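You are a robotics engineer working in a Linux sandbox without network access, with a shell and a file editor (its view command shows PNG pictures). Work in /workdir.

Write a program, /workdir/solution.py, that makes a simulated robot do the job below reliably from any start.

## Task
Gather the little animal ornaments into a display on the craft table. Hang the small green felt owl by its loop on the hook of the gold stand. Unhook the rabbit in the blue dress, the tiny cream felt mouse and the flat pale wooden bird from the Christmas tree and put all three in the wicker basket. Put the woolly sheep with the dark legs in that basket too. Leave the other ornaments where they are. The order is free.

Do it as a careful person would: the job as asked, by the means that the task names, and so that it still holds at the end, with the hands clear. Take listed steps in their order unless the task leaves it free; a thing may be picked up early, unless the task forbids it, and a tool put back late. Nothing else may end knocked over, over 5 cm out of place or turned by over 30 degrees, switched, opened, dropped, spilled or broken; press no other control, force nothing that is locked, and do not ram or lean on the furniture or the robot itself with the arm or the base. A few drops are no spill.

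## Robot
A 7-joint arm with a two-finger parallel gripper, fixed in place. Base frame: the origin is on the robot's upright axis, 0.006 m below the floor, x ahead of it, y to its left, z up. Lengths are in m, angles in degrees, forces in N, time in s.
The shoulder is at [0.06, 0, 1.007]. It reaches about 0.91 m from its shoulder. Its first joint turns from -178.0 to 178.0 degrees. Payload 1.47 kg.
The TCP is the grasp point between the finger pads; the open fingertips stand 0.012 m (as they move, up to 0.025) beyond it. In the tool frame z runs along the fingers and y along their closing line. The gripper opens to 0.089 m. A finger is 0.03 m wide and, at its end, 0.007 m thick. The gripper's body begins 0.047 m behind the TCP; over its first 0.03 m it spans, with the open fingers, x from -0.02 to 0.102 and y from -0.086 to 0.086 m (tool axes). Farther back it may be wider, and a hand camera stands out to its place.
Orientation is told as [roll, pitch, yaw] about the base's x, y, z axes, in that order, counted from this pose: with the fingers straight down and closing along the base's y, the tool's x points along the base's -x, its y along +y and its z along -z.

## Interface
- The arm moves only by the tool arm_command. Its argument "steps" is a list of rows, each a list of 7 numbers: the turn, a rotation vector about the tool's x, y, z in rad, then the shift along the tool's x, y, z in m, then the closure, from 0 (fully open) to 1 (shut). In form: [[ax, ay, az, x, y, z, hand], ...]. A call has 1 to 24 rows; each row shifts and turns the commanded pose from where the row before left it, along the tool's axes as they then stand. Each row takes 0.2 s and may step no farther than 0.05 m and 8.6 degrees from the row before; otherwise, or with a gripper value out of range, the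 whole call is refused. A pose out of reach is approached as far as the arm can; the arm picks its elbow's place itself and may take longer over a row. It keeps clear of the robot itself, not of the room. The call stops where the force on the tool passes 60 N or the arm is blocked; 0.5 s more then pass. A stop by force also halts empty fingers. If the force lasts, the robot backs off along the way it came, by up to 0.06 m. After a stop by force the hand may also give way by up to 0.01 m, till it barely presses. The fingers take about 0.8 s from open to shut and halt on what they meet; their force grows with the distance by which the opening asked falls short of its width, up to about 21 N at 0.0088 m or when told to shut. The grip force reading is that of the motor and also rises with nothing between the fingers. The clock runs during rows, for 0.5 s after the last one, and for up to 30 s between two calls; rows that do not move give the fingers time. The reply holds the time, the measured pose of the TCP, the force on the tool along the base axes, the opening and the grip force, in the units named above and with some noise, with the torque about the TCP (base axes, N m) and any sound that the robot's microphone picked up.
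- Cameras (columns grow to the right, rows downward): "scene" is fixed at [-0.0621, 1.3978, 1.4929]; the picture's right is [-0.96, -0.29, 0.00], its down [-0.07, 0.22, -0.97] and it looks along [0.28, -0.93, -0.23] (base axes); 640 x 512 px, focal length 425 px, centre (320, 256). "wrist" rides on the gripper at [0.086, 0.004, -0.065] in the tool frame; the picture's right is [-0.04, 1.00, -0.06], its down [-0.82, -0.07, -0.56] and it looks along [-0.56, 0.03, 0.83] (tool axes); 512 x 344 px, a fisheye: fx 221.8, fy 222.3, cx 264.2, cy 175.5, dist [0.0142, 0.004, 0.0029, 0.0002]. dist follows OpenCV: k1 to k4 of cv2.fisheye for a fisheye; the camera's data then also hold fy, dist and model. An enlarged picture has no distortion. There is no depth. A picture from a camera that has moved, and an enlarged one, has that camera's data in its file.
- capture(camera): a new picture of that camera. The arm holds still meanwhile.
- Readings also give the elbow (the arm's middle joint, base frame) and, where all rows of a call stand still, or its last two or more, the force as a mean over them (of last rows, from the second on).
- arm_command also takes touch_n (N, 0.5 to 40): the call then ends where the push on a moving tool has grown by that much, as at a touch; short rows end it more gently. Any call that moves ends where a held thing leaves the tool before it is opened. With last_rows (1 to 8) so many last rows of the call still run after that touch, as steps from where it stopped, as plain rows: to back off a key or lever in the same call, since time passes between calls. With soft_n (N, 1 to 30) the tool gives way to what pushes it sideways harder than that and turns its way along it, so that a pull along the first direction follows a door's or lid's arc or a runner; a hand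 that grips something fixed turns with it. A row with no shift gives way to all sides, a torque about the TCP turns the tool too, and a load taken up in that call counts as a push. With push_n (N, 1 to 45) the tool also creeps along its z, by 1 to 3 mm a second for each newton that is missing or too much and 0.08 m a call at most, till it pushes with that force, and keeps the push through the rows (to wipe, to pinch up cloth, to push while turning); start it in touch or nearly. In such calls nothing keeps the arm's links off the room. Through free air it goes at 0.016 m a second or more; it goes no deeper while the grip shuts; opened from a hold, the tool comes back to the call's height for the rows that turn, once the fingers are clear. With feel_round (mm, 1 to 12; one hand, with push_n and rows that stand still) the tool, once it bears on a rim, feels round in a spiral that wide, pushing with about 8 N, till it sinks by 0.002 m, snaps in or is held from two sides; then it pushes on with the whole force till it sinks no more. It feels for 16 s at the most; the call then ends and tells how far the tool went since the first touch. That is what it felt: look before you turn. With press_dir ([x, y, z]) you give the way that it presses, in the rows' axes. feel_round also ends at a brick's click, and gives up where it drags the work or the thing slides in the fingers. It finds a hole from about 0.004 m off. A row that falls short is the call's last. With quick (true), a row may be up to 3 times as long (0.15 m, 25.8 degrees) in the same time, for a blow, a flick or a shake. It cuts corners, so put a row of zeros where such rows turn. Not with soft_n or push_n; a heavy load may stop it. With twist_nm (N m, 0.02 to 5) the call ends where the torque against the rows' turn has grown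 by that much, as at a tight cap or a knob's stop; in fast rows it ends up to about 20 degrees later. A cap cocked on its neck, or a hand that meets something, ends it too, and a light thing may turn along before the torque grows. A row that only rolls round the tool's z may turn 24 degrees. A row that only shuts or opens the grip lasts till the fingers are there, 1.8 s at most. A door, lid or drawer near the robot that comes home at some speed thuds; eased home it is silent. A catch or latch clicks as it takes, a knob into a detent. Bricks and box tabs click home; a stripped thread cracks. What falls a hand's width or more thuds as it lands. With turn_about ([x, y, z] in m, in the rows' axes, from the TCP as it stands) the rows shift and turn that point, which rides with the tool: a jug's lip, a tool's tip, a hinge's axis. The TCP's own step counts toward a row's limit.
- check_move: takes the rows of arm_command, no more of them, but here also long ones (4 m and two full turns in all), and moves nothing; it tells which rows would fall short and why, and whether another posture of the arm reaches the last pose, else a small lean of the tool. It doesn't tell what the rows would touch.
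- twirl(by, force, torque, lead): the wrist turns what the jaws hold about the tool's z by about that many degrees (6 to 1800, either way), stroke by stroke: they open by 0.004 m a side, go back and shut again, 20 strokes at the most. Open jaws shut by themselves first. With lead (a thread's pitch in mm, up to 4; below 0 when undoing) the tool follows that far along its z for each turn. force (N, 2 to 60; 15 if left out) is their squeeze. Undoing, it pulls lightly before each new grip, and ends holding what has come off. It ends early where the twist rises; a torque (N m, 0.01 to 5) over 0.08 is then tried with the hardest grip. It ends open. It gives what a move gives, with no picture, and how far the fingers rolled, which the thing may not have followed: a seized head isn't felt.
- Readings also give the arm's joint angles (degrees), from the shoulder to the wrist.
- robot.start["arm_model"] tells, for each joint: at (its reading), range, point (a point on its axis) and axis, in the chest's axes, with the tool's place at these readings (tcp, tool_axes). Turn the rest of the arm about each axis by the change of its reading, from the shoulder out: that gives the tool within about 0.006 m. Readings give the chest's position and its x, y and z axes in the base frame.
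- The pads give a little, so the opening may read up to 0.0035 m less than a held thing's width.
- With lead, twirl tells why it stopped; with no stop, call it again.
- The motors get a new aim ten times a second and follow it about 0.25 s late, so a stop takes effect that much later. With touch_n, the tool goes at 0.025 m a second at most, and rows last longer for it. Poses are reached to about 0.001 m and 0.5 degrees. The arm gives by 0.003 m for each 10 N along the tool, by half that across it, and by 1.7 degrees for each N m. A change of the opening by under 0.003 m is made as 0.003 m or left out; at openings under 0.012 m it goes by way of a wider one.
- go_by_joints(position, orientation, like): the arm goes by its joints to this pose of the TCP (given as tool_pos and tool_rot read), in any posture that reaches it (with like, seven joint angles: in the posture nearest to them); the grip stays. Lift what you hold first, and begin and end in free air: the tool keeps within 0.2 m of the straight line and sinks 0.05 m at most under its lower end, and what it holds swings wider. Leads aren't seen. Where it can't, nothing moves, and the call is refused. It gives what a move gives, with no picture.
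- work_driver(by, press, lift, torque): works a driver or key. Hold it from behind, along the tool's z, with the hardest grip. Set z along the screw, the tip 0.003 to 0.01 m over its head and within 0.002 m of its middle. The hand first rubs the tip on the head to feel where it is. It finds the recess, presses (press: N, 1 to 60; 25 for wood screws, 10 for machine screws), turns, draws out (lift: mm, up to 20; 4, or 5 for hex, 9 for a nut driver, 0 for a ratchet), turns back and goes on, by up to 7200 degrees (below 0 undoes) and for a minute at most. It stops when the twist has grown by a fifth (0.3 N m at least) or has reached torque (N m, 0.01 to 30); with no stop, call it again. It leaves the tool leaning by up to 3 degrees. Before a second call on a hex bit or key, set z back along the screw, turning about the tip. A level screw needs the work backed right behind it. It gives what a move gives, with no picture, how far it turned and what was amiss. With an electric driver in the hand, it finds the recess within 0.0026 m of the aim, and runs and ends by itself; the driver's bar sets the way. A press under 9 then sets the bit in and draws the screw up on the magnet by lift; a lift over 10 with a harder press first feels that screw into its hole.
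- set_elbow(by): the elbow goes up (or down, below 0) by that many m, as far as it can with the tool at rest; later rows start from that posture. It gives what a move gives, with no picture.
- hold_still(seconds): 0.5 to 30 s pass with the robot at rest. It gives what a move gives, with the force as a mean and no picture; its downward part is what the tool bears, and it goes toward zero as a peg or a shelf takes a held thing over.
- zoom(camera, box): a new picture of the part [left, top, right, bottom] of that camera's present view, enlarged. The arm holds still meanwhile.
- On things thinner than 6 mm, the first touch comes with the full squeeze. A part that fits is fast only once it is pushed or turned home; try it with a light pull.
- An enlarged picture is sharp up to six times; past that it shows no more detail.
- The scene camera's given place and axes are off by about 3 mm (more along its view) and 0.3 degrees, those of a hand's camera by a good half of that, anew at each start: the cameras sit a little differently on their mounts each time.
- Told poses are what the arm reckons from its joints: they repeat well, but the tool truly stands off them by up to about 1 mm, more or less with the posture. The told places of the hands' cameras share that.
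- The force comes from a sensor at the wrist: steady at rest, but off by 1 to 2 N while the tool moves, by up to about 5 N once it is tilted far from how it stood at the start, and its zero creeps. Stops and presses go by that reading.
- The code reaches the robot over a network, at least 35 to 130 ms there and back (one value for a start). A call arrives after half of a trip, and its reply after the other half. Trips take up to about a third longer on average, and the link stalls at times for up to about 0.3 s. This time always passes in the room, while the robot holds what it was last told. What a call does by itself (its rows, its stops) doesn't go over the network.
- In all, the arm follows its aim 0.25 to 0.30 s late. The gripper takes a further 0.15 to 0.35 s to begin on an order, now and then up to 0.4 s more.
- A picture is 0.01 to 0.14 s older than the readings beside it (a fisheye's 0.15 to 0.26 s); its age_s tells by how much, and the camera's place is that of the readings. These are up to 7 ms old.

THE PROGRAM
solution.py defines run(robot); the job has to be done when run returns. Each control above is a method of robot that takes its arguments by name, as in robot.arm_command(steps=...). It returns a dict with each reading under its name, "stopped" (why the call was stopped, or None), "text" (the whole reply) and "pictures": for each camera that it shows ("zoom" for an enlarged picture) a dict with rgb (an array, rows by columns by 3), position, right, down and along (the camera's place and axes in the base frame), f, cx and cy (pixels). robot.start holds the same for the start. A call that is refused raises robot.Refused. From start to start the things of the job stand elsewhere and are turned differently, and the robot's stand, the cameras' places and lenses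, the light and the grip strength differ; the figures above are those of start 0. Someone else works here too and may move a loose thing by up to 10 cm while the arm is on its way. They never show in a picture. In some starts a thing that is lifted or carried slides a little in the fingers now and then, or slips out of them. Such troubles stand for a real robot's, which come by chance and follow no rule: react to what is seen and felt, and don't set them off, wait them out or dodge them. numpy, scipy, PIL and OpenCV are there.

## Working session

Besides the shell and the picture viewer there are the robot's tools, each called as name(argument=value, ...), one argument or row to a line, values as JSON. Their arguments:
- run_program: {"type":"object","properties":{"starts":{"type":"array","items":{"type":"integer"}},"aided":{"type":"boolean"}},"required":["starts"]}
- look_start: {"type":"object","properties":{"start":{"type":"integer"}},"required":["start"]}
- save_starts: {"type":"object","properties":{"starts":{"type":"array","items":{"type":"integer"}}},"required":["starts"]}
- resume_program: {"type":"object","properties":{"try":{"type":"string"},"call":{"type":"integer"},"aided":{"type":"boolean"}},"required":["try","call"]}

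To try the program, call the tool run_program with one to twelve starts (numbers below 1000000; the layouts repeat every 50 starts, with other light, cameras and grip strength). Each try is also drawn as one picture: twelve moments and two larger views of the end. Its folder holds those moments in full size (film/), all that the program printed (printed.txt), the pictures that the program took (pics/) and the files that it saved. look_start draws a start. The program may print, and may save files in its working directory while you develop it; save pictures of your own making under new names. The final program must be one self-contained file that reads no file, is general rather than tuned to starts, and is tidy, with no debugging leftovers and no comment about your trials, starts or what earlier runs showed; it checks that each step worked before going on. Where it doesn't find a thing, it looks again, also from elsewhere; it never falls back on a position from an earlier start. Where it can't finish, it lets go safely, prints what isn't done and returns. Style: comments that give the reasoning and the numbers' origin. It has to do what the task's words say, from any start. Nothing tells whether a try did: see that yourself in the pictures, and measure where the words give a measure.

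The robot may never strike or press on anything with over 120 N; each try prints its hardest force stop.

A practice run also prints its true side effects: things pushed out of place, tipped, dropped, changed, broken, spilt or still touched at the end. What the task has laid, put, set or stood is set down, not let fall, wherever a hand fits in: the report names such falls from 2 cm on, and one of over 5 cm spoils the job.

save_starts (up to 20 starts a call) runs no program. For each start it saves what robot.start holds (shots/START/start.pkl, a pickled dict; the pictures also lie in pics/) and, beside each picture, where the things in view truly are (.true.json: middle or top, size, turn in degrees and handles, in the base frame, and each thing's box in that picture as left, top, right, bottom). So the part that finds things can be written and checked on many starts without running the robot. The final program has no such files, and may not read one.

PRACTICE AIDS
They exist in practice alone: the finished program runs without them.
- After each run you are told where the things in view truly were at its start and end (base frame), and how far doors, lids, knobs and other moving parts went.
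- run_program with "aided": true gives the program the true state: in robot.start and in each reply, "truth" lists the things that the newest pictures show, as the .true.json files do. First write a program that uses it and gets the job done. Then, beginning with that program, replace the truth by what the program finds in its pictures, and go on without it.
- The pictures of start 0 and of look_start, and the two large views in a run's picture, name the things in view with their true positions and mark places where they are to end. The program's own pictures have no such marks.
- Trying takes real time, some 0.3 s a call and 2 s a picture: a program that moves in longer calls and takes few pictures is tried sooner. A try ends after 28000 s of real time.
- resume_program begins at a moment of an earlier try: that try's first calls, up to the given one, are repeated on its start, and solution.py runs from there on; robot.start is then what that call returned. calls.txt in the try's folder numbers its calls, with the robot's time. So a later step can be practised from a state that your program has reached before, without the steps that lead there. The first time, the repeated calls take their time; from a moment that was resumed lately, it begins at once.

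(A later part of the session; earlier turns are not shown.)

View /workdir/pics/m.png

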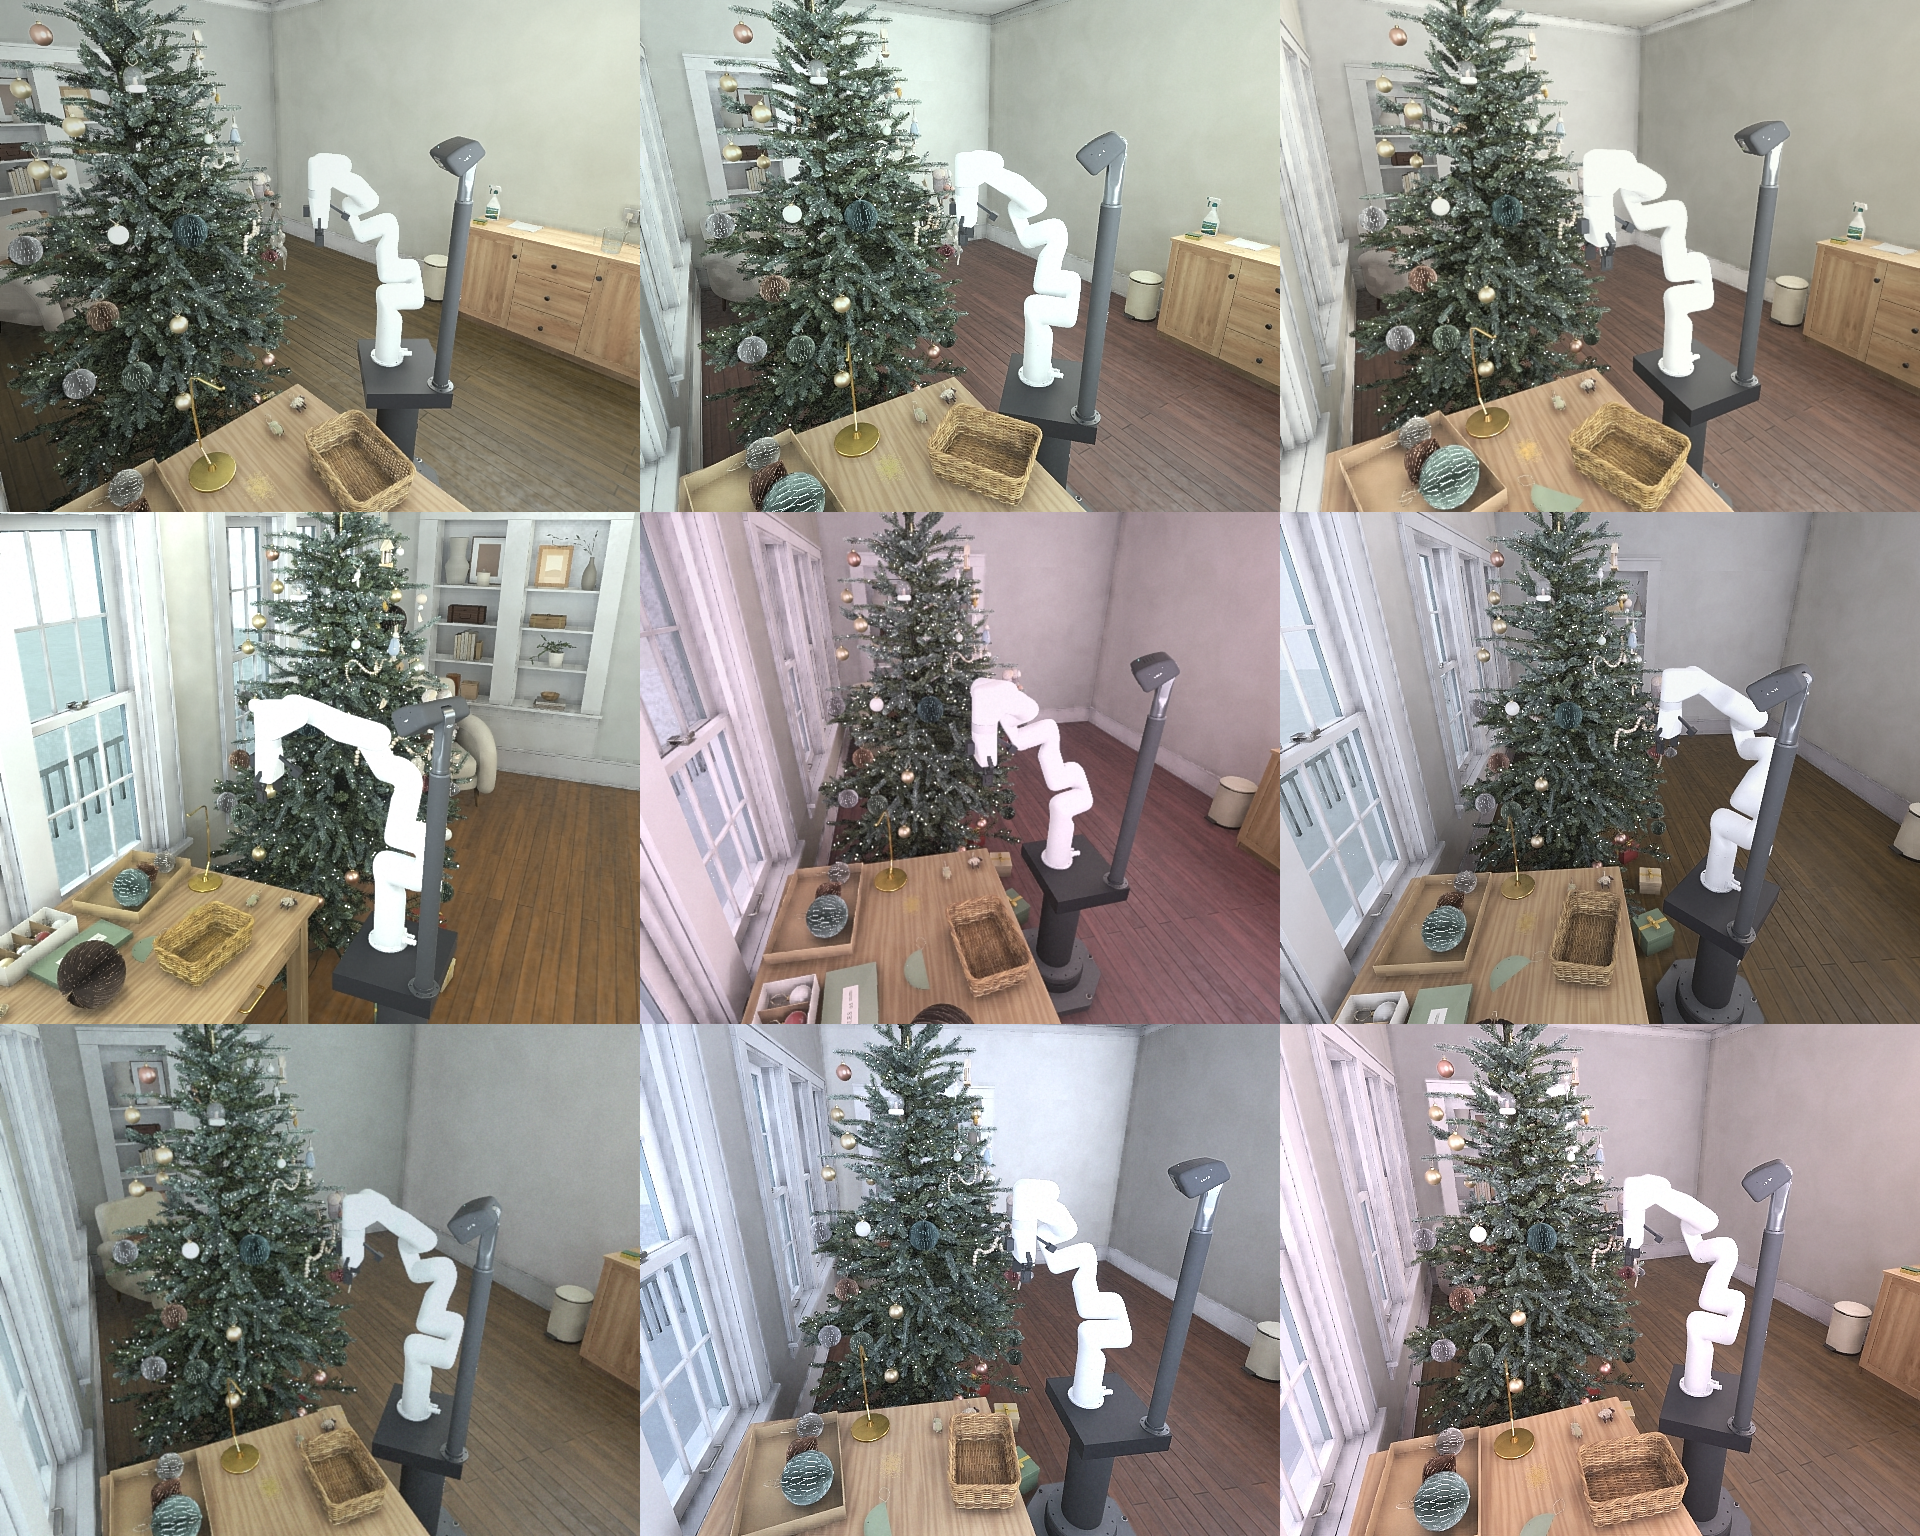

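```bash
mkdir -p /workdir/dev && cd /workdir/dev && cat > lib.py <<'E'
import pickle
import numpy as np
import cv2
from scipy.spatial.transform import Rotation

UP = np.array([0.0, 0.0, 1.0])
FINGERS_DOWN = np.diag([-1.0, 1.0, -1.0])
np.set_printoptions(precision=4, suppress=True)

def unit(v):
    v = np.asarray(v, float)
    return v / np.linalg.norm(v, axis=-1, keepdims=True)

def heading(deg):
    return np.array([np.cos(np.radians(deg)), np.sin(np.radians(deg)), 0.0])

def turn(axis, deg):
    return Rotation.from_rotvec(unit(axis) * np.radians(deg)).as_matrix()

def tool_axes(z, x):
    z = unit(z)
    x = unit(np.asarray(x, float) - z * (z @ x))
    return np.column_stack([x, np.cross(z, x), z])

def to_rpy(R):
    return Rotation.from_matrix(R @ FINGERS_DOWN).as_euler('xyz', degrees=True)

def from_rpy(rpy):
    return Rotation.from_euler('xyz', rpy, degrees=True).as_matrix() @ FINGERS_DOWN

class Arm:
    def __init__(self, robot):
        self.robot = robot
        self.truth = {}
        self.n = 0
        self.note(robot.start)
        w = robot.start['pictures'].get('wrist') or robot.capture(camera='wrist')['pictures']['wrist']
        self.cam_p = self.R.T @ (np.array(w['position']) - self.p)
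        self.cam_R = self.R.T @ np.column_stack([w['right'], w['down'], w['along']])

    def note(self, r):
        self.last = r
        if 'tool_pos' in r:
            self.p = np.array(r['tool_pos']); self.R = from_rpy(r['tool_rot'])
            self.q = np.array(r['joint angles']); self.gap = r['finger_gap']
            self.force = np.array(r['ft_force'])
        t = r.get('truth')
        if t:
            for x in (t['things'] if isinstance(t, dict) else t):
                self.truth[x['name']] = x
        return r
    closure = 0.0
    def rows(self, p, R, step=0.04, deg=8.0, p0=None, R0=None):
        p0 = self.p if p0 is None else p0
        R0 = self.R if R0 is None else R0
        rv = Rotation.from_matrix(R0.T @ R).as_rotvec()
        n = max(1, int(np.ceil(max(np.linalg.norm(p - p0) / step, np.degrees(np.linalg.norm(rv)) / deg))))
        out = []
        for i in range(n):
            Ri = R0 @ Rotation.from_rotvec(rv * i / n).as_matrix()
            out.append([*map(float, rv / n), *map(float, Ri.T @ (p - p0) / n), self.closure])
        return out

    def move(self, p, R=None, step=0.04, deg=8.0, **kw):
        R = self.R if R is None else R
        p = np.asarray(p, float)
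        rows = self.rows(p, R, step, deg)
        for i in range(0, len(rows), 24):
            r = self.note(self.robot.arm_command(steps=rows[i:i + 24], **kw))
            if r['stopped']:
                print('STOP', r['stopped']); break
        print('move', p, 'err', self.p - p, 'rot', round(np.degrees(Rotation.from_matrix(self.R.T @ R).magnitude()), 2), 'q', self.q, 'F', self.force, 'gap', self.gap)
        return r

    def joints(self, p, R, like=None):
        kw = {} if like is None else dict(like=[float(x) for x in like])
        r = self.note(self.robot.go_by_joints(position=[float(x) for x in p], orientation=[float(x) for x in to_rpy(R)], **kw))
        print('joints', p, 'err', self.p - p, 'q', self.q, r['stopped'])
        return r

    def grip(self, closure):
        self.closure = float(closure)
        r = self.note(self.robot.arm_command(steps=[[0, 0, 0, 0, 0, 0, self.closure]] * 3))
        print('grip', closure, self.gap, r['grip_force'], r['ft_force'], r['stopped'])
        return r

    def view_pose(self, eye, target, down):
        along = unit(np.asarray(target) - eye)
        down = unit(down - along * (along @ down))
        R = np.column_stack([np.cross(down, along), down, along]) @ self.cam_R.T
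        R = Rotation.from_matrix(R).as_matrix()
        return eye - R @ self.cam_p, R

    def snap(self, name, camera='wrist', box=None):
        r = self.note(self.robot.capture(camera=camera) if box is None else self.robot.zoom(camera=camera, box=[int(b) for b in box]))
        pic = r['pictures'][camera if box is None else 'zoom']
        pickle.dump(dict(pic=pic, truth=self.truth, p=self.p, R=self.R, q=self.q, gap=self.gap), open(f'{name}.pkl', 'wb'))
        return pic

def project(pic, P):
    d = (np.asarray(P, float) - pic['position']) @ np.column_stack([pic['right'], pic['down'], pic['along']])
    if pic.get('model') == 'fisheye':
        r = np.hypot(d[..., 0], d[..., 1]); th = np.arctan2(r, d[..., 2]); k = pic['dist']
        s = th * (1 + k[0] * th**2 + k[1] * th**4 + k[2] * th**6 + k[3] * th**8) / np.maximum(r, 1e-9)
    else:
        s = 1 / d[..., 2]
    return np.stack([pic['cx'] + pic['f'] * s * d[..., 0], pic['cy'] + pic.get('fy', pic['f']) * s * d[..., 1]], -1)
E
cat > ex1.py <<'E'

def run(robot):
    a = Arm(robot)
    T = a.truth
    rab = T['felt rabbit ornament']; O = np.array(rab['centre']); Q = turn(UP, rab['yaw'] + 90)
    W = lambda *v: O + Q @ np.array(v)
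    def zoom(name, P, half, pic):
        u = project(pic, P)
        z = a.snap(name, box=[u[0] - half, u[1] - half, u[0] + half, u[1] + half])
        print(name, {k: (v if k != 'rgb' else v.shape) for k, v in z.items()})
    # table
    owl = np.array(T['felt owl ornament']['centre']); sheep = np.array(T['felt sheep ornament']['centre']); hook = np.array(T['display stand hook']['top'])
    ex = Q[:, 0]; ey = Q[:, 1]
    p, R = a.view_pose(owl - 0.12 * ex + 0.25 * UP, owl, ex)
    a.move(np.array([p[0], p[1], 1.15]), R); print(a.last['text'], list(a.last['pictures']))
    a.move(p, R)
    pic = a.snap('t0'); print(a.last['text'])
    zoom('t0_owl', owl, 50, pic); print(a.last['text']); zoom('t0_sheep', sheep, 50, pic)
    a.move(p + 0.2 * UP, R)
    p, R = a.view_pose(hook - 0.2 * ex + 0.12 * ey + 0.12 * UP, hook - 0.03 * UP, UP)
    a.move(p, R)
    pic = a.snap('h0'); zoom('h0_hook', hook, 50, pic)
    # tree
    p, R = a.view_pose(W(0, 0.42, 0.0), W(0.02, 0.05, -0.1), -UP)
    a.move(W(0.0, 0.55, -0.35))
    a.joints(p, R)
    pic = a.snap('r0')
    zoom('r0_rab', W(0, 0, 0.02), 60, pic); zoom('r0_mouse', W(.039, .072, -.06), 40, pic); zoom('r0_bird', W(0.002, .085, -.19), 40, pic)
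    a.snap('s0', 'scene')
    p, R = a.view_pose(W(-0.25, 0.28, 0.02), W(0.02, 0.05, -0.1), -UP)
    a.move(p, R)
    pic = a.snap('r1')
    zoom('r1_rab', W(0, 0, 0.02), 60, pic); zoom('r1_mouse', W(.039, .072, -.06), 40, pic); zoom('r1_bird', W(0.002, .085, -.19), 40, pic)
    for t in T.values(): print(t)
E
cat lib.py ex1.py > ../solution.py
```

```text
(no output)
```

run_program(
  starts=[0],
  aided=true,
)

```text
start 0: the program ran to its end; ended at 20 s after 21 calls; force stops 0; side effects: none; picture: runs/003_start0/film.png
truly, at the start (base frame, m): felt owl ornament middle [0.328, 0.457, 0.779], turned 53.0 degrees; display stand hook top [0.444, 0.634, 1.068], turned -121.0 degrees; wooden bird ornament middle [0.522, -0.063, 1.397], turned -39.0 degrees; wicker basket middle [0.071, 0.564, 0.814], turned 137.0 degrees; felt rabbit ornament middle [0.587, -0.119, 1.596], turned -39.0 degrees; felt mouse ornament middle [0.556, -0.043, 1.524], turned -39.0 degrees; felt sheep ornament middle [0.272, 0.344, 0.779], turned 58.0 degrees; large lace bow middle [0.443, -0.175, 1.133], turned -39.0 degrees; large ribbon bow middle [0.474, -0.251, 1.245], turned -39.0 degrees; teal paper honeycomb ball middle [0.662, 0.172, 1.309], turned -39.0 degrees; pink paper honeycomb drop middle [0.511, -0.239, 1.07], turned -39.0 degrees; knitted skate ornament middle [0.543, -0.292, 1.331], turned -39.0 degrees
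truly, at the end (base frame, m): felt owl ornament middle [0.328, 0.457, 0.779], turned 53.0 degrees; display stand hook top [0.444, 0.634, 1.068], turned -121.0 degrees; wooden bird ornament middle [0.522, -0.063, 1.397], turned -39.0 degrees; wicker basket middle [0.071, 0.564, 0.814], turned 137.0 degrees; felt rabbit ornament middle [0.587, -0.119, 1.596], turned -39.0 degrees; felt mouse ornament middle [0.556, -0.043, 1.524], turned -39.0 degrees; felt sheep ornament middle [0.272, 0.344, 0.779], turned 58.0 degrees; mint bauble middle [0.637, 0.006, 1.591], turned -39.0 degrees; knitted skate ornament middle [0.543, -0.292, 1.331], turned -39.0 degrees; felt bird ornament middle [0.634, -0.1, 1.717], turned -39.0 degrees; large ribbon bow middle [0.474, -0.251, 1.245], turned -39.0 degrees; small bead garland middle [0.704, -0.129, 1.491]; mottled silver bauble middle [0.685, -0.261, 1.478], turned -39.0 degrees; small gold bauble middle [0.686, -0.158, 1.75], turned -39.0 degrees; felt dove ornament middle [0.639, 0.009, 1.815], turned -39.0 degrees
truly, parts that move: green fold-out ornament cover turns from 0 (shut) to 355 (open) degrees: -0 at the start, -0 to -0 on the way, -0 at the end
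t', 'centre': [0.272, 0.344, 0.779], 'size': [0.051, 0.037, 0.085], 'yaw': 58.0, 'tilt': 84, 'foot_top_z': [0.745, 0.812]}
{'name': 'large lace bow', 'centre': [0.443, -0.175, 1.133], 'size': [0.117, 0.042, 0.201], 'yaw': -39.0, 'tilt': 0, 'foot_top_z': [1.032, 1.233]}
{'name': 'large ribbon bow', 'centre': [0.474, -0.251, 1.245], 'size': [0.114, 0.041, 0.156], 'yaw': -39.0, 'tilt': 0, 'foot_top_z': [1.167, 1.323]}
{'name': 'teal paper honeycomb ball', 'centre': [0.662, 0.172, 1.309], 'size': [0.114, 0.114, 0.155], 'yaw': -39.0, 'tilt': 0, 'foot_top_z': [1.231, 1.387]}
{'name': 'pink paper honeycomb drop', 'centre': [0.511, -0.239, 1.07], 'size': [0.082, 0.083, 0.107], 'yaw': -39.0, 'tilt': 0, 'foot_top_z': [1.017, 1.123]}
{'name': 'knitted skate ornament', 'centre': [0.543, -0.292, 1.331], 'size': [0.146, 0.119, 0.2], 'yaw': -39.0, 'tilt': 0, 'foot_top_z': [1.231, 1.431]}
{'name': 'bauble', 'centre': [0.656, 0.335, 1.05], 'size': [0.056, 0.056, 0.104], 'yaw': -39.0, 'tilt': 0, 'foot_top_z': [0.998, 1.101]}
{'name': 'ornament display stand', 'centre': [0.476, 0.615, 0.921], 'size': [0.124, 0.139, 0.31], 'yaw': -121.0, 'tilt': 0, 'foot_top_z': [0.766, 1.076]}
{'name': 'small green fold-out paper ornament', 'centre': [0.184, 0.788, 0.767], 'size': [0.002, 0.08, 0.173], 'yaw': -47.0, 'tilt': 90, 'foot_top_z': [0.765, 0.768]}
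{'name': 'green fold-out ornament cover', 'centre': [0.161, 0.791, 0.768], 'handles': [[0.159, 0.825, 0.77]], 'moves': 'turns', 'axis': [1.0, 0.05, 0.0], 'pivot': [0.162, 0.763, 0.767], 'now': -0.0, 'shut_open': [0.0, 355.0]}
{'name': 'mint bauble', 'centre': [0.637, 0.006, 1.591], 'size': [0.033, 0.033, 0.075], 'yaw': -39.0, 'tilt': 0, 'foot_top_z': [1.554, 1.628]}
{'name': 'felt bird ornament', 'centre': [0.634, -0.1, 1.717], 'size': [0.031, 0.02, 0.074], 'yaw': -39.0, 'tilt': 0, 'foot_top_z': [1.679, 1.754]}
{'name': 'felt dove ornament', 'centre': [0.639, 0.009, 1.815], 'size': [0.047, 0.027, 0.098], 'yaw': -39.0, 'tilt': 0, 'foot_top_z': [1.766, 1.864]}
{'name': 'small bead garland', 'centre': [0.704, -0.129, 1.491], 'corners': [[0.661, 0.031, 1.473], [0.619, -0.088, 1.498], [0.73, -0.225, 1.505], [0.822, -0.203, 1.485]], 'top_z': 1.569}
{'name': 'mottled silver bauble', 'centre': [0.685, -0.261, 1.478], 'size': [0.061, 0.061, 0.103], 'yaw': -39.0, 'tilt': 0, 'foot_top_z': [1.427, 1.53]}
{'name': 'small gold bauble', 'centre': [0.686, -0.158, 1.75], 'size': [0.048, 0.048, 0.09], 'yaw': -39.0, 'tilt': 0, 'foot_top_z': [1.705, 1.795]}
```

```bash
cd /workdir/runs/003_start0 && ls . pics film && head -80 printed.txt | cut -c1-420; cat calls.txt | cut -c1-200
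```

```text
.:
calls.txt
film
film.png
h0.pkl
h0_hook.pkl
pics
printed.txt
r0.pkl
r0_bird.pkl
r0_mouse.pkl
r0_rab.pkl
r1.pkl
r1_bird.pkl
r1_mouse.pkl
r1_rab.pkl
s0.pkl
solution.py
t0.pkl
t0_owl.pkl
t0_sheep.pkl

film:
00_0s.png
01_0s.png
02_7s.png
03_7s.png
04_7s.png
05_12s.png
06_12s.png
07_17s.png
08_17s.png
09_17s.png
10_20s.png
11_20s.png

pics:
000_scene.json
000_scene.png
000_wrist.json
000_wrist.png
003_wrist.json
003_wrist.png
004_zoom.json
004_zoom.png
005_zoom.json
005_zoom.png
009_wrist.json
009_wrist.png
010_zoom.json
010_zoom.png
014_wrist.json
014_wrist.png
015_zoom.json
015_zoom.png
016_zoom.json
016_zoom.png
017_zoom.json
017_zoom.png
018_scene.json
018_scene.png
020_wrist.json
020_wrist.png
021_zoom.json
021_zoom.png
022_zoom.json
022_zoom.png
023_zoom.json
023_zoom.png
move [0.3031 0.4201 1.15  ] err [-0.0002  0.0002 -0.001 ] rot 0.21 q [  66.9   14.1   -7.5   67.7   -0.4  107.4 -174. ] F [ 0.  -0.4  0.1] gap 0.0888
t: 2.8
tool_pos: [0.3029, 0.4203, 1.149]
tool_rot: [-3.2, 8.8, 53.2]
ft_force: [0.0, -0.4, 0.1]
ft_torque: [0.06, 0.01, 0.0]
finger_gap: 0.0888
grip_force: 0.1
joint angles: [66.9, 14.1, -7.5, 67.7, -0.4, 107.4, -174.0]
elbow: [0.114, 0.109, 1.279]
joints allow a turn about the tool's z of: [360.0, 0.0]
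chest position: [0.0001, -0.0001, 1.0071]
chest axes: [[1.0, 0.0001, 0.0], [-0.0001, 1.0, 0.0], [0.0, 0.0, 1.0]] []
move [0.3031 0.4201 0.9513] err [ 0.0003 -0.001  -0.0002] rot 0.33 q [  70.    10.9  -10.   105.    -0.3   73.3 -173.7] F [-0.1 -0.2 -0.1] gap 0.0888
taken
t0_owl {'position': array([0.253 , 0.3625, 1.029 ]), 'right': array([-0.7804,  0.6253,  0.0016]), 'down': array([0.5639, 0.7027, 0.4339]), 'along': array([ 0.2703,  0.3395, -0.901 ]), 'f': 1098.4, 'cx': 257.0, 'cy': 258.3, 'age_s': 0.193, 'rgb': (512, 512, 3)}
4.95 times; it has an f, cx and cy of its own
t0_sheep {'position': array([0.253 , 0.3625, 1.0291]), 'right': array([-0.7803,  0.6253,  0.0016]), 'down': array([0.5639, 0.7025, 0.4341]), 'along': array([ 0.2704,  0.3397, -0.9009]), 'f': 843.9, 'cx': 376.8, 'cy': 715.7, 'age_s': 0.203, 'rgb': (512, 512, 3)}
move [0.3031 0.4201 1.1513] err [-0.0002  0.0011  0.0013] rot 0.35 q [  66.9   14.4   -7.2   66.7   -0.7  107.9 -173.9] F [ 0.   0.2 -0.4] gap 0.0888
move [0.325  0.5865 1.1615] err [ 0.     -0.0004 -0.0003] rot 0.5 q [  79.8   32.5  -12.9   46.1  -12.6   90.  -133.5] F [ 0.5 -0.2  0.1] gap 0.0888
h0_hook {'position': array([0.2248, 0.5542, 1.1878]), 'right': array([-0.3454,  0.9385, -0.0018]), 'down': array([0.5142, 0.1908, 0.8362]), 'along': array([ 0.7851,  0.2879, -0.5485]), 'f': 1076.2, 'cx': 262.2, 'cy': 133.8, 'age_s': 0.195, 'rgb': (512, 512, 3)}
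move [0.1596 0.2271 1.246 ] err [ 0.0002 -0.0017 -0.0025] rot 0.26 q [  90.9  -41.7    0.1  109.6  -23.7  106.5 -118.8] F [ 0.3 -0.1  0.1] gap 0.0888
joints [0.336  0.0955 1.5359] err [-0.0004  0.0002 -0.0004] q [  60.5  -40.4    5.2  114.3 -107.1   91.5   68.9] None
r0_rab {'position': array([0.2604, 0.1453, 1.5956]), 'right': array([-0.5867, -0.8097,  0.0005]), 'down': array([-0.2089,  0.1508, -0.9662]), 'along': array([ 0.7824, -0.567 , -0.2577]), 'f': 802.9, 'cx': 203.8, 'cy': 546.3, 'age_s': 0.182, 'rgb': (512, 512, 3)}
r0_mouse {'position': array([0.2605, 0.1453, 1.5956]), 'right': array([-0.5867, -0.8097,  0.0007]), 'down': array([-0.2091,  0.1507, -0.9662]), 'along': array([ 0.7823, -0.567 , -0.2577]), 'f': 1366.4, 'cx': 342.2, 'cy': 388.8, 'age_s': 0.192, 'rgb': (512, 512, 3)}
r0_bird {'position': array([0.2604, 0.1452, 1.5956]), 'right': array([-0.5867, -0.8097,  0.0007]), 'down': array([-0.2092,  0.1507, -0.9662]), 'along': array([ 0.7823, -0.567 , -0.2578]), 'f': 1294.2, 'cx': 199.2, 'cy': -96.6, 'age_s': 0.212, 'rgb': (512, 512, 3)}
move [ 0.2962 -0.1174  1.5503] err [ 0.0001  0.0003 -0.0004] rot 0.19 q [ 86.3 -85.7  -6.4 112.8 -83.4  62.3  23.7] F [ 1.1  0.1 -0.3] gap 0.0888
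r1_rab {'position': array([ 0.2125, -0.1367,  1.6157]), 'right': array([ 0.1812, -0.9834, -0.0023]), 'down': array([-0.3176, -0.0563, -0.9466]), 'along': array([ 0.9308,  0.1724, -0.3225]), 'f': 772.1, 'cx': 127.3, 'cy': 558.9, 'age_s': 0.198, 'rgb': (512, 512, 3)}
r1_mouse {'position': array([ 0.2125, -0.1367,  1.6158]), 'right': array([ 0.1812, -0.9835, -0.0023]), 'down': array([-0.3176, -0.0563, -0.9466]), 'along': array([ 0.9308,  0.1724, -0.3225]), 'f': 1356.1, 'cx': 374.1, 'cy': 414.3, 'age_s': 0.185, 'rgb': (512, 512, 3)}
r1_bird {'position': array([ 0.2124, -0.1367,  1.6158]), 'right': array([ 0.1812, -0.9835, -0.0023]), 'down': array([-0.3175, -0.0563, -0.9466]), 'along': array([ 0.9308,  0.1724, -0.3225]), 'f': 1294.2, 'cx': 315.0, 'cy': -96.6, 'age_s': 0.195, 'rgb': (512, 512, 3)}
{'name': 'felt owl ornament', 'centre': [0.328, 0.457, 0.779], 'size': [0.032, 0.031, 0.087], 'yaw': 53.0, 'tilt': 84, 'foot_top_z': [0.753, 0.806]}
{'name': 'display stand hook', 'top': [0.444, 0.634, 1.068], 'size': [0.016, 0.06], 'yaw': -121.0}
{'name': 'wooden bird ornament', 'centre': [0.522, -0.063, 1.397], 'size': [0.059, 0.024, 0.066], 'yaw': -39.0, 'tilt': 0, 'foot_top_z': [1.364, 1.43]}
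{'name': 'wicker basket', 'centre': [0.071, 0.564, 0.814], 'size': [0.263, 0.187, 0.096], 'yaw': 137.0, 'tilt': 0, 'foot_top_z': [0.766, 0.862]}
{'name': 'felt rabbit ornament', 'centre': [0.587, -0.119, 1.596], 'size': [0.048, 0.047, 0.165], 'yaw': -39.0, 'tilt': 0, 'foot_top_z': [1.514, 1.678]}
{'name': 'felt mouse ornament', 'centre': [0.556, -0.043, 1.524], 'size': [0.024, 0.025, 0.073], 'yaw': -39.0, 'tilt': 1, 'foot_top_z': [1.487, 1.56]}
{'name': 'felt sheep ornament', 'centre': [0.272, 0.344, 0.779], 'size': [0.051, 0.037, 0.085], 'yaw': 58.0, 'tilt': 84, 'foot_top_z': [0.745, 0.812]}
{'name': 'large lace bow', 'centre': [0.443, -0.175, 1.133], 'size': [0.117, 0.042, 0.201], 'yaw': -39.0, 'tilt': 0, 'foot_top_z': [1.032, 1.233]}
{'name': 'large ribbon bow', 'centre': [0.474, -0.251, 1.245], 'size': [0.114, 0.041, 0.156], 'yaw': -39.0, 'tilt': 0, 'foot_top_z': [1.167, 1.323]}
{'name': 'teal paper honeycomb ball', 'centre': [0.662, 0.172, 1.309], 'size': [0.114, 0.114, 0.155], 'yaw': -39.0, 'tilt': 0, 'foot_top_z': [1.231, 1.387]}
{'name': 'pink paper honeycomb drop', 'centre': [0.511, -0.239, 1.07], 'size': [0.082, 0.083, 0.107], 'yaw': -39.0, 'tilt': 0, 'foot_top_z': [1.017, 1.123]}
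{'name': 'knitted skate ornament', 'centre': [0.543, -0.292, 1.331], 'size': [0.146, 0.119, 0.2], 'yaw': -39.0, 'tilt': 0, 'foot_top_z': [1.231, 1.431]}
{'name': 'bauble', 'centre': [0.656, 0.335, 1.05], 'size': [0.056, 0.056, 0.104], 'yaw': -39.0, 'tilt': 0, 'foot_top_z': [0.998, 1.101]}
{'name': 'ornament display stand', 'centre': [0.476, 0.615, 0.921], 'size': [0.124, 0.139, 0.31], 'yaw': -121.0, 'tilt': 0, 'foot_top_z': [0.766, 1.076]}
{'name': 'small green fold-out paper ornament', 'centre': [0.184, 0.788, 0.767], 'size': [0.002, 0.08, 0.173], 'yaw': -47.0, 'tilt': 90, 'foot_top_z': [0.765, 0.768]}
{'name': 'green fold-out ornament cover', 'centre': [0.161, 0.791, 0.768], 'handles': [[0.159, 0.825, 0.77]], 'moves': 'turns', 'axis': [1.0, 0.05, 0.0], 'pivot': [0.162, 0.763, 0.767], 'now': -0.0, 'shut_open': [0.0, 355.0]}
{'name': 'mint bauble', 'centre': [0.637, 0.006, 1.591], 'size': [0.033, 0.033, 0.075], 'yaw': -39.0, 'tilt': 0, 'foot_top_z': [1.554, 1.628]}
{'name': 'felt bird ornament', 'centre': [0.634, -0.1, 1.717], 'size': [0.031, 0.02, 0.074], 'yaw': -39.0, 'tilt': 0, 'foot_top_z': [1.679, 1.754]}
{'name': 'felt dove ornament', 'centre': [0.639, 0.009, 1.815], 'size': [0.047, 0.027, 0.098], 'yaw': -39.0, 'tilt': 0, 'foot_top_z': [1.766, 1.864]}
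{'name': 'small bead garland', 'centre': [0.704, -0.129, 1.491], 'corners': [[0.661, 0.031, 1.473], [0.619, -0.088, 1.498], [0.73, -0.225, 1.505], [0.822, -0.203, 1.485]], 'top_z': 1.569}
{'name': 'mottled silver bauble', 'centre': [0.685, -0.261, 1.478], 'size': [0.061, 0.061, 0.103], 'yaw': -39.0, 'tilt': 0, 'foot_top_z': [1.427, 1.53]}
{'name': 'small gold bauble', 'centre': [0.686, -0.158, 1.75], 'size': [0.048, 0.048, 0.09], 'yaw': -39.0, 'tilt': 0, 'foot_top_z': [1.705, 1.795]}
1 2.8 s arm_command
2 4.6 s arm_command
3 4.7 s capture
4 4.9 s zoom
5 5.0 s zoom
6 6.8 s arm_command
7 8.7 s arm_command
8 8.8 s capture
9 8.9 s zoom
10 11.9 s arm_command
11 16.4 s go_by_joints
12 16.5 s capture
13 16.6 s zoom
14 16.7 s zoom
15 16.9 s zoom
16 17.0 s capture
17 19.6 s arm_command
18 19.7 s capture
19 19.9 s zoom
20 20.0 s zoom
21 20.1 s zoom
```

View /workdir/runs/003_start0/film.png

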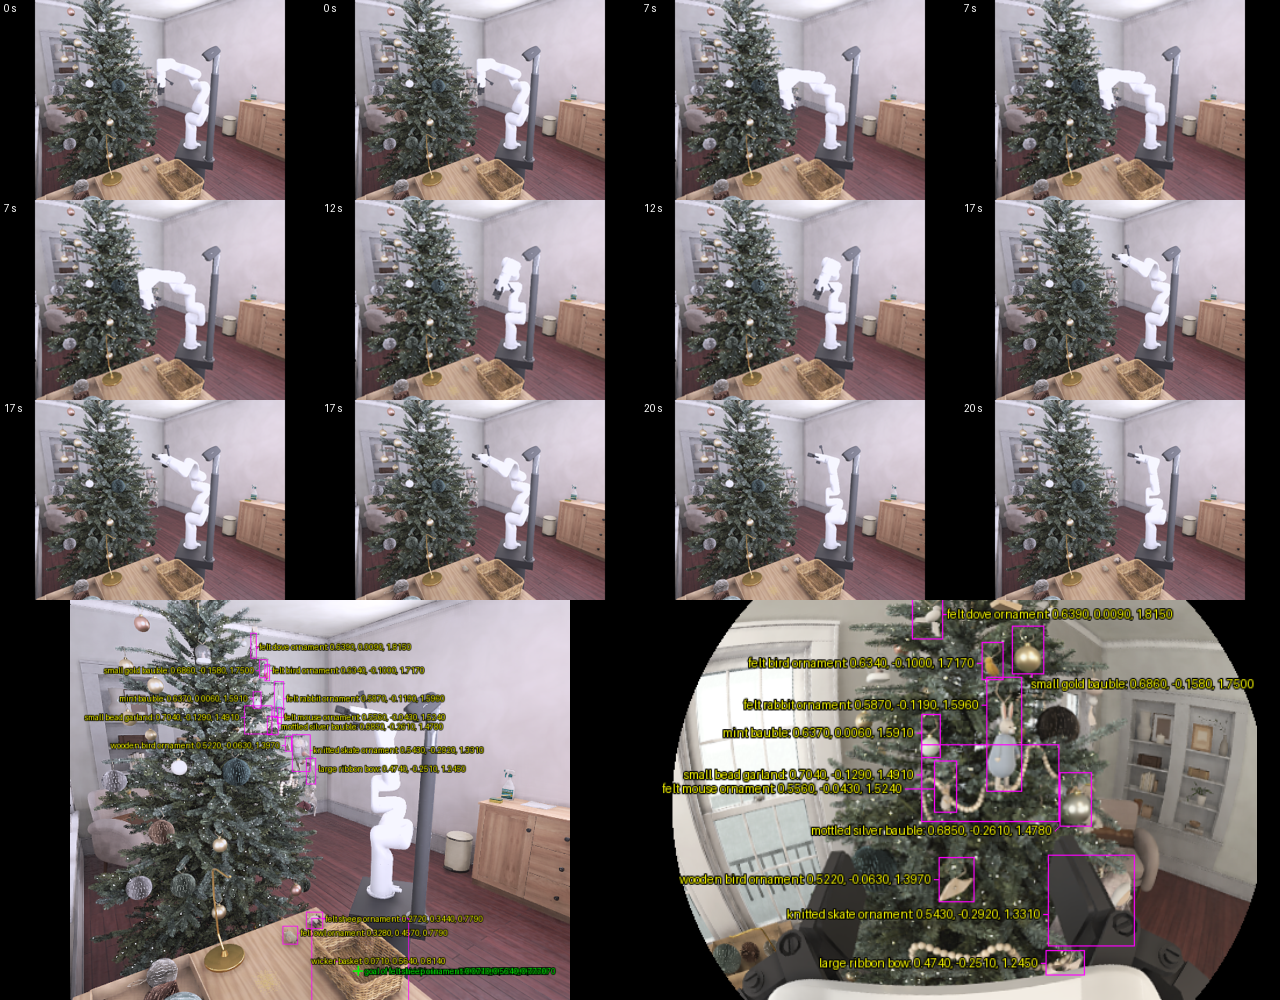

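```bash
cd /workdir && cat > dev/mont.py <<'E'
import sys,pickle
from PIL import Image, ImageDraw
def mont(files,out='/workdir/pics/m.png',cols=3,S=512):
    ims=[]
    for f in files:
        im=Image.fromarray(pickle.load(open(f,'rb'))['pic']['rgb']) if f.endswith('.pkl') else Image.open(f).convert('RGB')
        k=S/max(im.size); im=im.resize((int(im.size[0]*k),int(im.size[1]*k)),Image.LANCZOS)
        ImageDraw.Draw(im).text((2,2),f.split('/')[-1],fill=(255,255,0)); ims.append(im)
    H=max(i.size[1] for i in ims)
    W=Image.new('RGB',(S*min(cols,len(ims)),H*((len(ims)+cols-1)//cols)))
    for i,im in enumerate(ims): W.paste(im,(i%cols*S,i//cols*H))
    W.save(out)
if __name__=='__main__':
    mont(sys.argv[4:],'/workdir/pics/'+sys.argv[1]+'.png',int(sys.argv[2]),int(sys.argv[3]))
E
cd runs/003_start0; python3 ../../dev/mont.py m 3 512 r0_rab.pkl r0_mouse.pkl r0_bird.pkl r1_rab.pkl r1_mouse.pkl r1_bird.pkl; python3 ../../dev/mont.py m2 3 512 t0.pkl t0_owl.pkl t0_sheep.pkl h0.pkl h0_hook.pkl r0.pkl
```

```text
(no output)
```

View /workdir/pics/m.png

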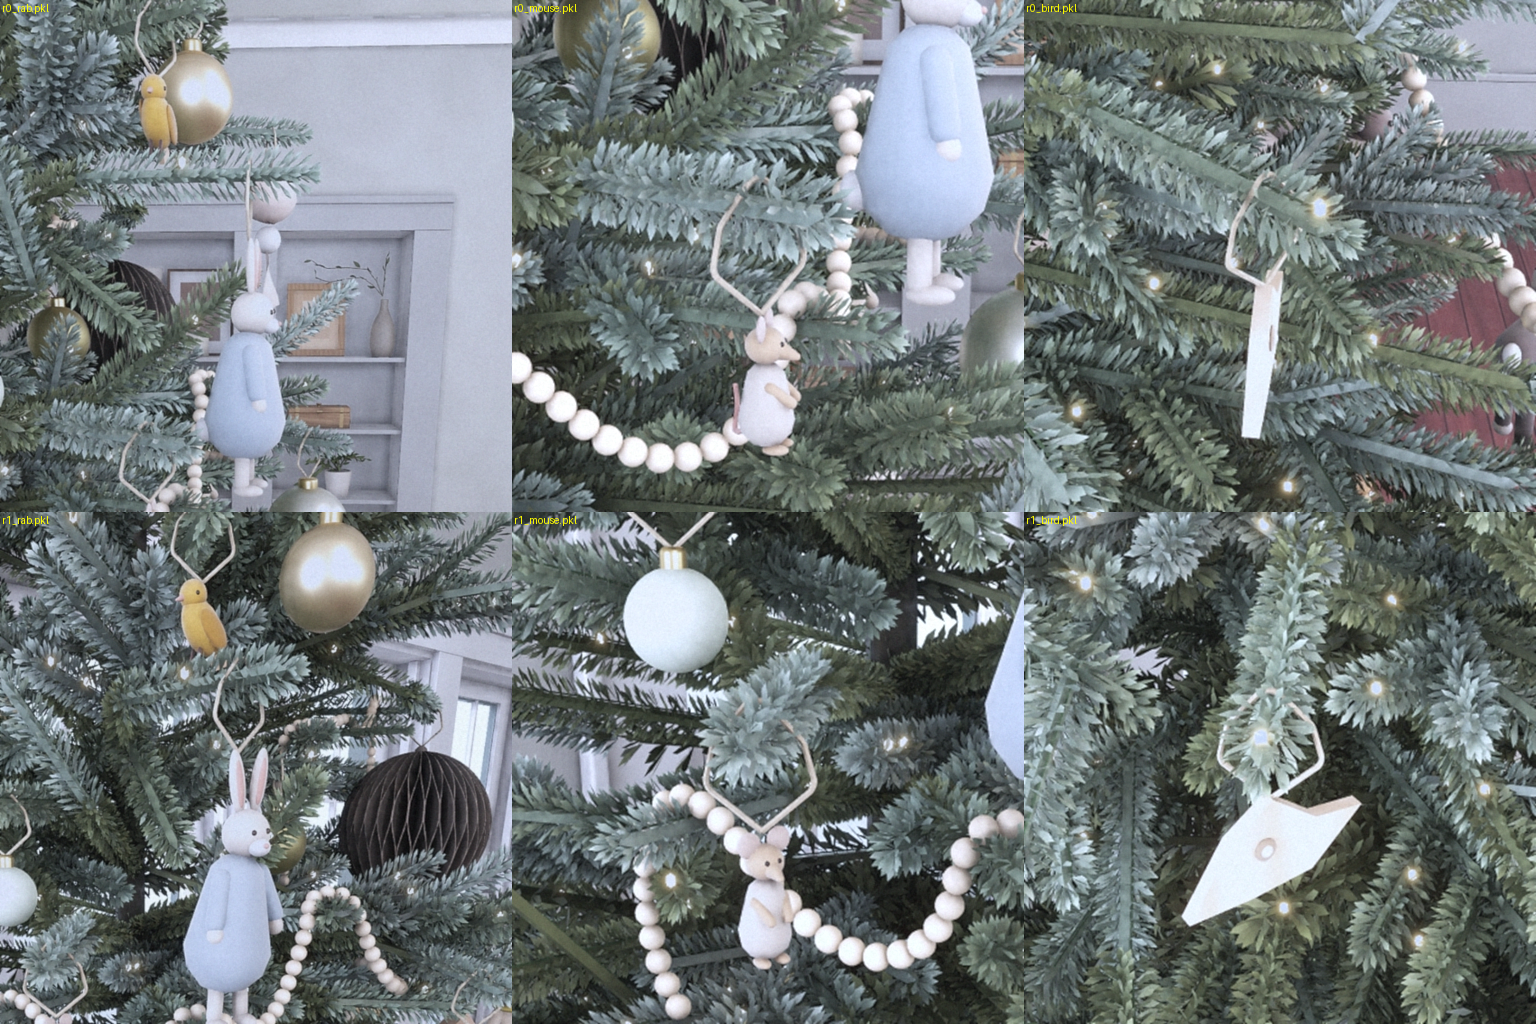

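View /workdir/pics/m2.png

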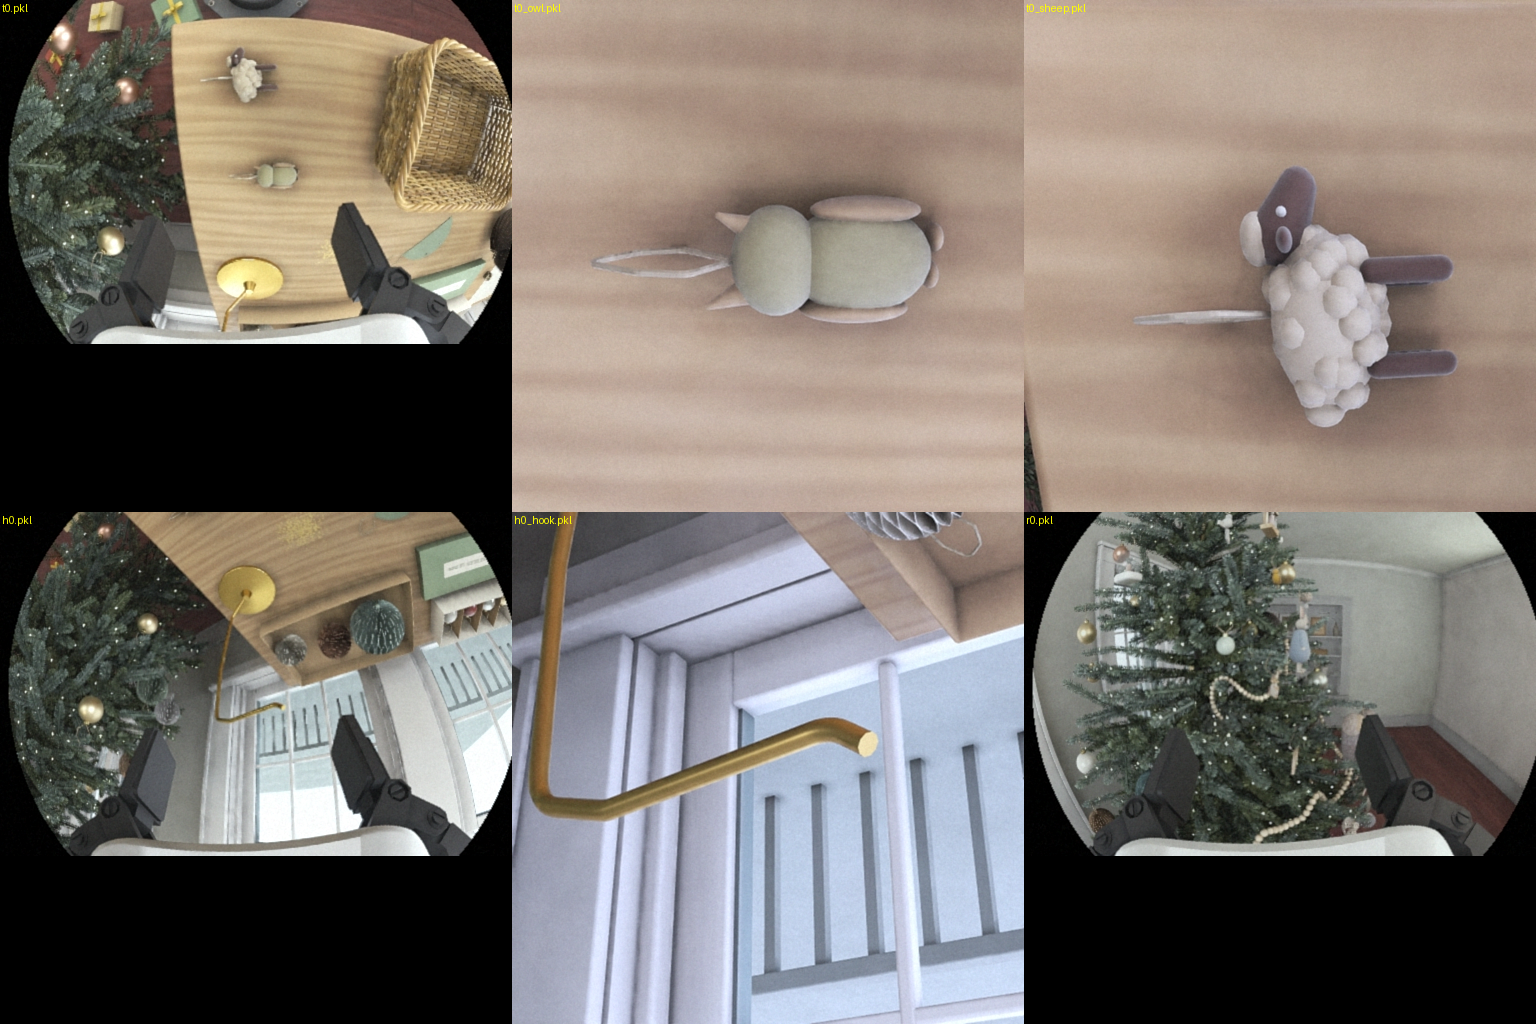

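```bash
cd /workdir/dev && cat > tri1.py <<'E'
from lib import *
L=lambda n: pickle.load(open(f'../runs/003_start0/{n}.pkl','rb'))['pic']
def ray(pic,u):
    return unit(pic['along']+pic['right']*(u[0]-pic['cx'])/pic['f']+pic['down']*(u[1]-pic['cy'])/pic['f'])
def tri(obs):
    A=np.zeros((3,3));b=np.zeros(3)
    for pic,u in obs:
        d=ray(pic,u);M=np.eye(3)-np.outer(d,d);A+=M;b+=M@pic['position']
    P=np.linalg.solve(A,b); return P,[np.linalg.norm(project(p,P)-u).round(1) for p,u in obs]
O=np.array([0.587,-0.119,1.596]);Q=turn(UP,51)
def show(n,a,ua,b,ub):
    P,e=tri([(L(a),ua),(L(b),ub)]);print(n,Q.T@(P-O),e)
show('rab apex','r0_rab',(249,165),'r1_rab',(235,660-512))
show('rab loop base','r0_rab',(248,243),'r1_rab',(239,750-512))
show('rab twig tip','r0_rab',(312,171),'r1_rab',(300,665-512))
show('rab dress','r0_rab',(245,420),'r1_rab',(228,950-512))
show('rab head','r0_rab',(252,312),'r1_rab',(245,832-512))
show('mouse base','r0_mouse',(762-512,315),'r1_mouse',(760-512,829-512))
show('mouse left','r0_mouse',(715-512,275),'r1_mouse',(708-512,787-512))
show('mouse right','r0_mouse',(803-512,268),'r1_mouse',(813-512,788-512))
show('mouse body','r0_mouse',(768-512,415),'r1_mouse',(764-512,928-512))
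show('mouse tip','r0_mouse',(838-512,222),'r1_mouse',(748-512,738-512))
show('bird base','r0_bird',(1262-1024,285),'r1_bird',(1271-1024,797-512))
show('bird left','r0_bird',(1229-1024,265),'r1_bird',(1222-1024,763-512))
show('bird tail','r0_bird',(1259-1024,438),'r1_bird',(1189-1024,925-512))
show('bird tip','r0_bird',(1320-1024,208),'r1_bird',(1261-1024,737-512))
E
python3 tri1.py; cd ..; python3 - <<'E'
import pickle
from PIL import Image
ims=[]
for n,b in (('r1_rab',(180,120,330,270)),('r1_mouse',(160,160,340,340)),('r0_mouse',(160,150,340,330)),('r1_bird',(160,150,340,330)),('r0_bird',(160,140,340,320)),('r0_rab',(180,130,330,280))):
    ims.append(Image.fromarray(pickle.load(open(f'runs/003_start0/{n}.pkl','rb'))['pic']['rgb']).crop(b).resize((450,450),Image.LANCZOS))
W=Image.new('RGB',(1350,900))
for i,im in enumerate(ims): W.paste(im,(i%3*450,i//3*450))
W.save('pics/m.png')
E
```

```text
rab apex [0.0007 0.005  0.0778] [np.float64(3.6), np.float64(4.1)]
rab loop base [0.0007 0.0001 0.043 ] [np.float64(2.2), np.float64(2.5)]
rab twig tip [-0.0295 -0.0007  0.0744] [np.float64(0.1), np.float64(0.1)]
rab dress [ 0.0009  0.002  -0.0447] [np.float64(1.0), np.float64(1.1)]
rab head [-0.0018 -0.0033  0.0092] [np.float64(0.5), np.float64(0.5)]
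mouse base [ 0.0423  0.0753 -0.0731] [np.float64(0.2), np.float64(0.4)]
mouse left [ 0.0528  0.0845 -0.0616] [np.float64(2.0), np.float64(2.0)]
mouse right [ 0.0326  0.0645 -0.0622] [np.float64(1.3), np.float64(1.2)]
mouse body [ 0.041   0.076  -0.1004] [np.float64(2.1), np.float64(2.1)]
mouse tip [ 0.0216  0.0925 -0.0448] [np.float64(6.5), np.float64(6.3)]
bird base [ 0.0059  0.0878 -0.2042] [np.float64(4.1), np.float64(4.1)]
bird left [ 0.0149  0.0982 -0.1923] [np.float64(5.6), np.float64(5.5)]
bird tail [ 0.0057  0.1177 -0.2327] [np.float64(4.3), np.float64(4.2)]
bird tip [-0.0097  0.1025 -0.1708] [np.float64(2.8), np.float64(2.8)]
```

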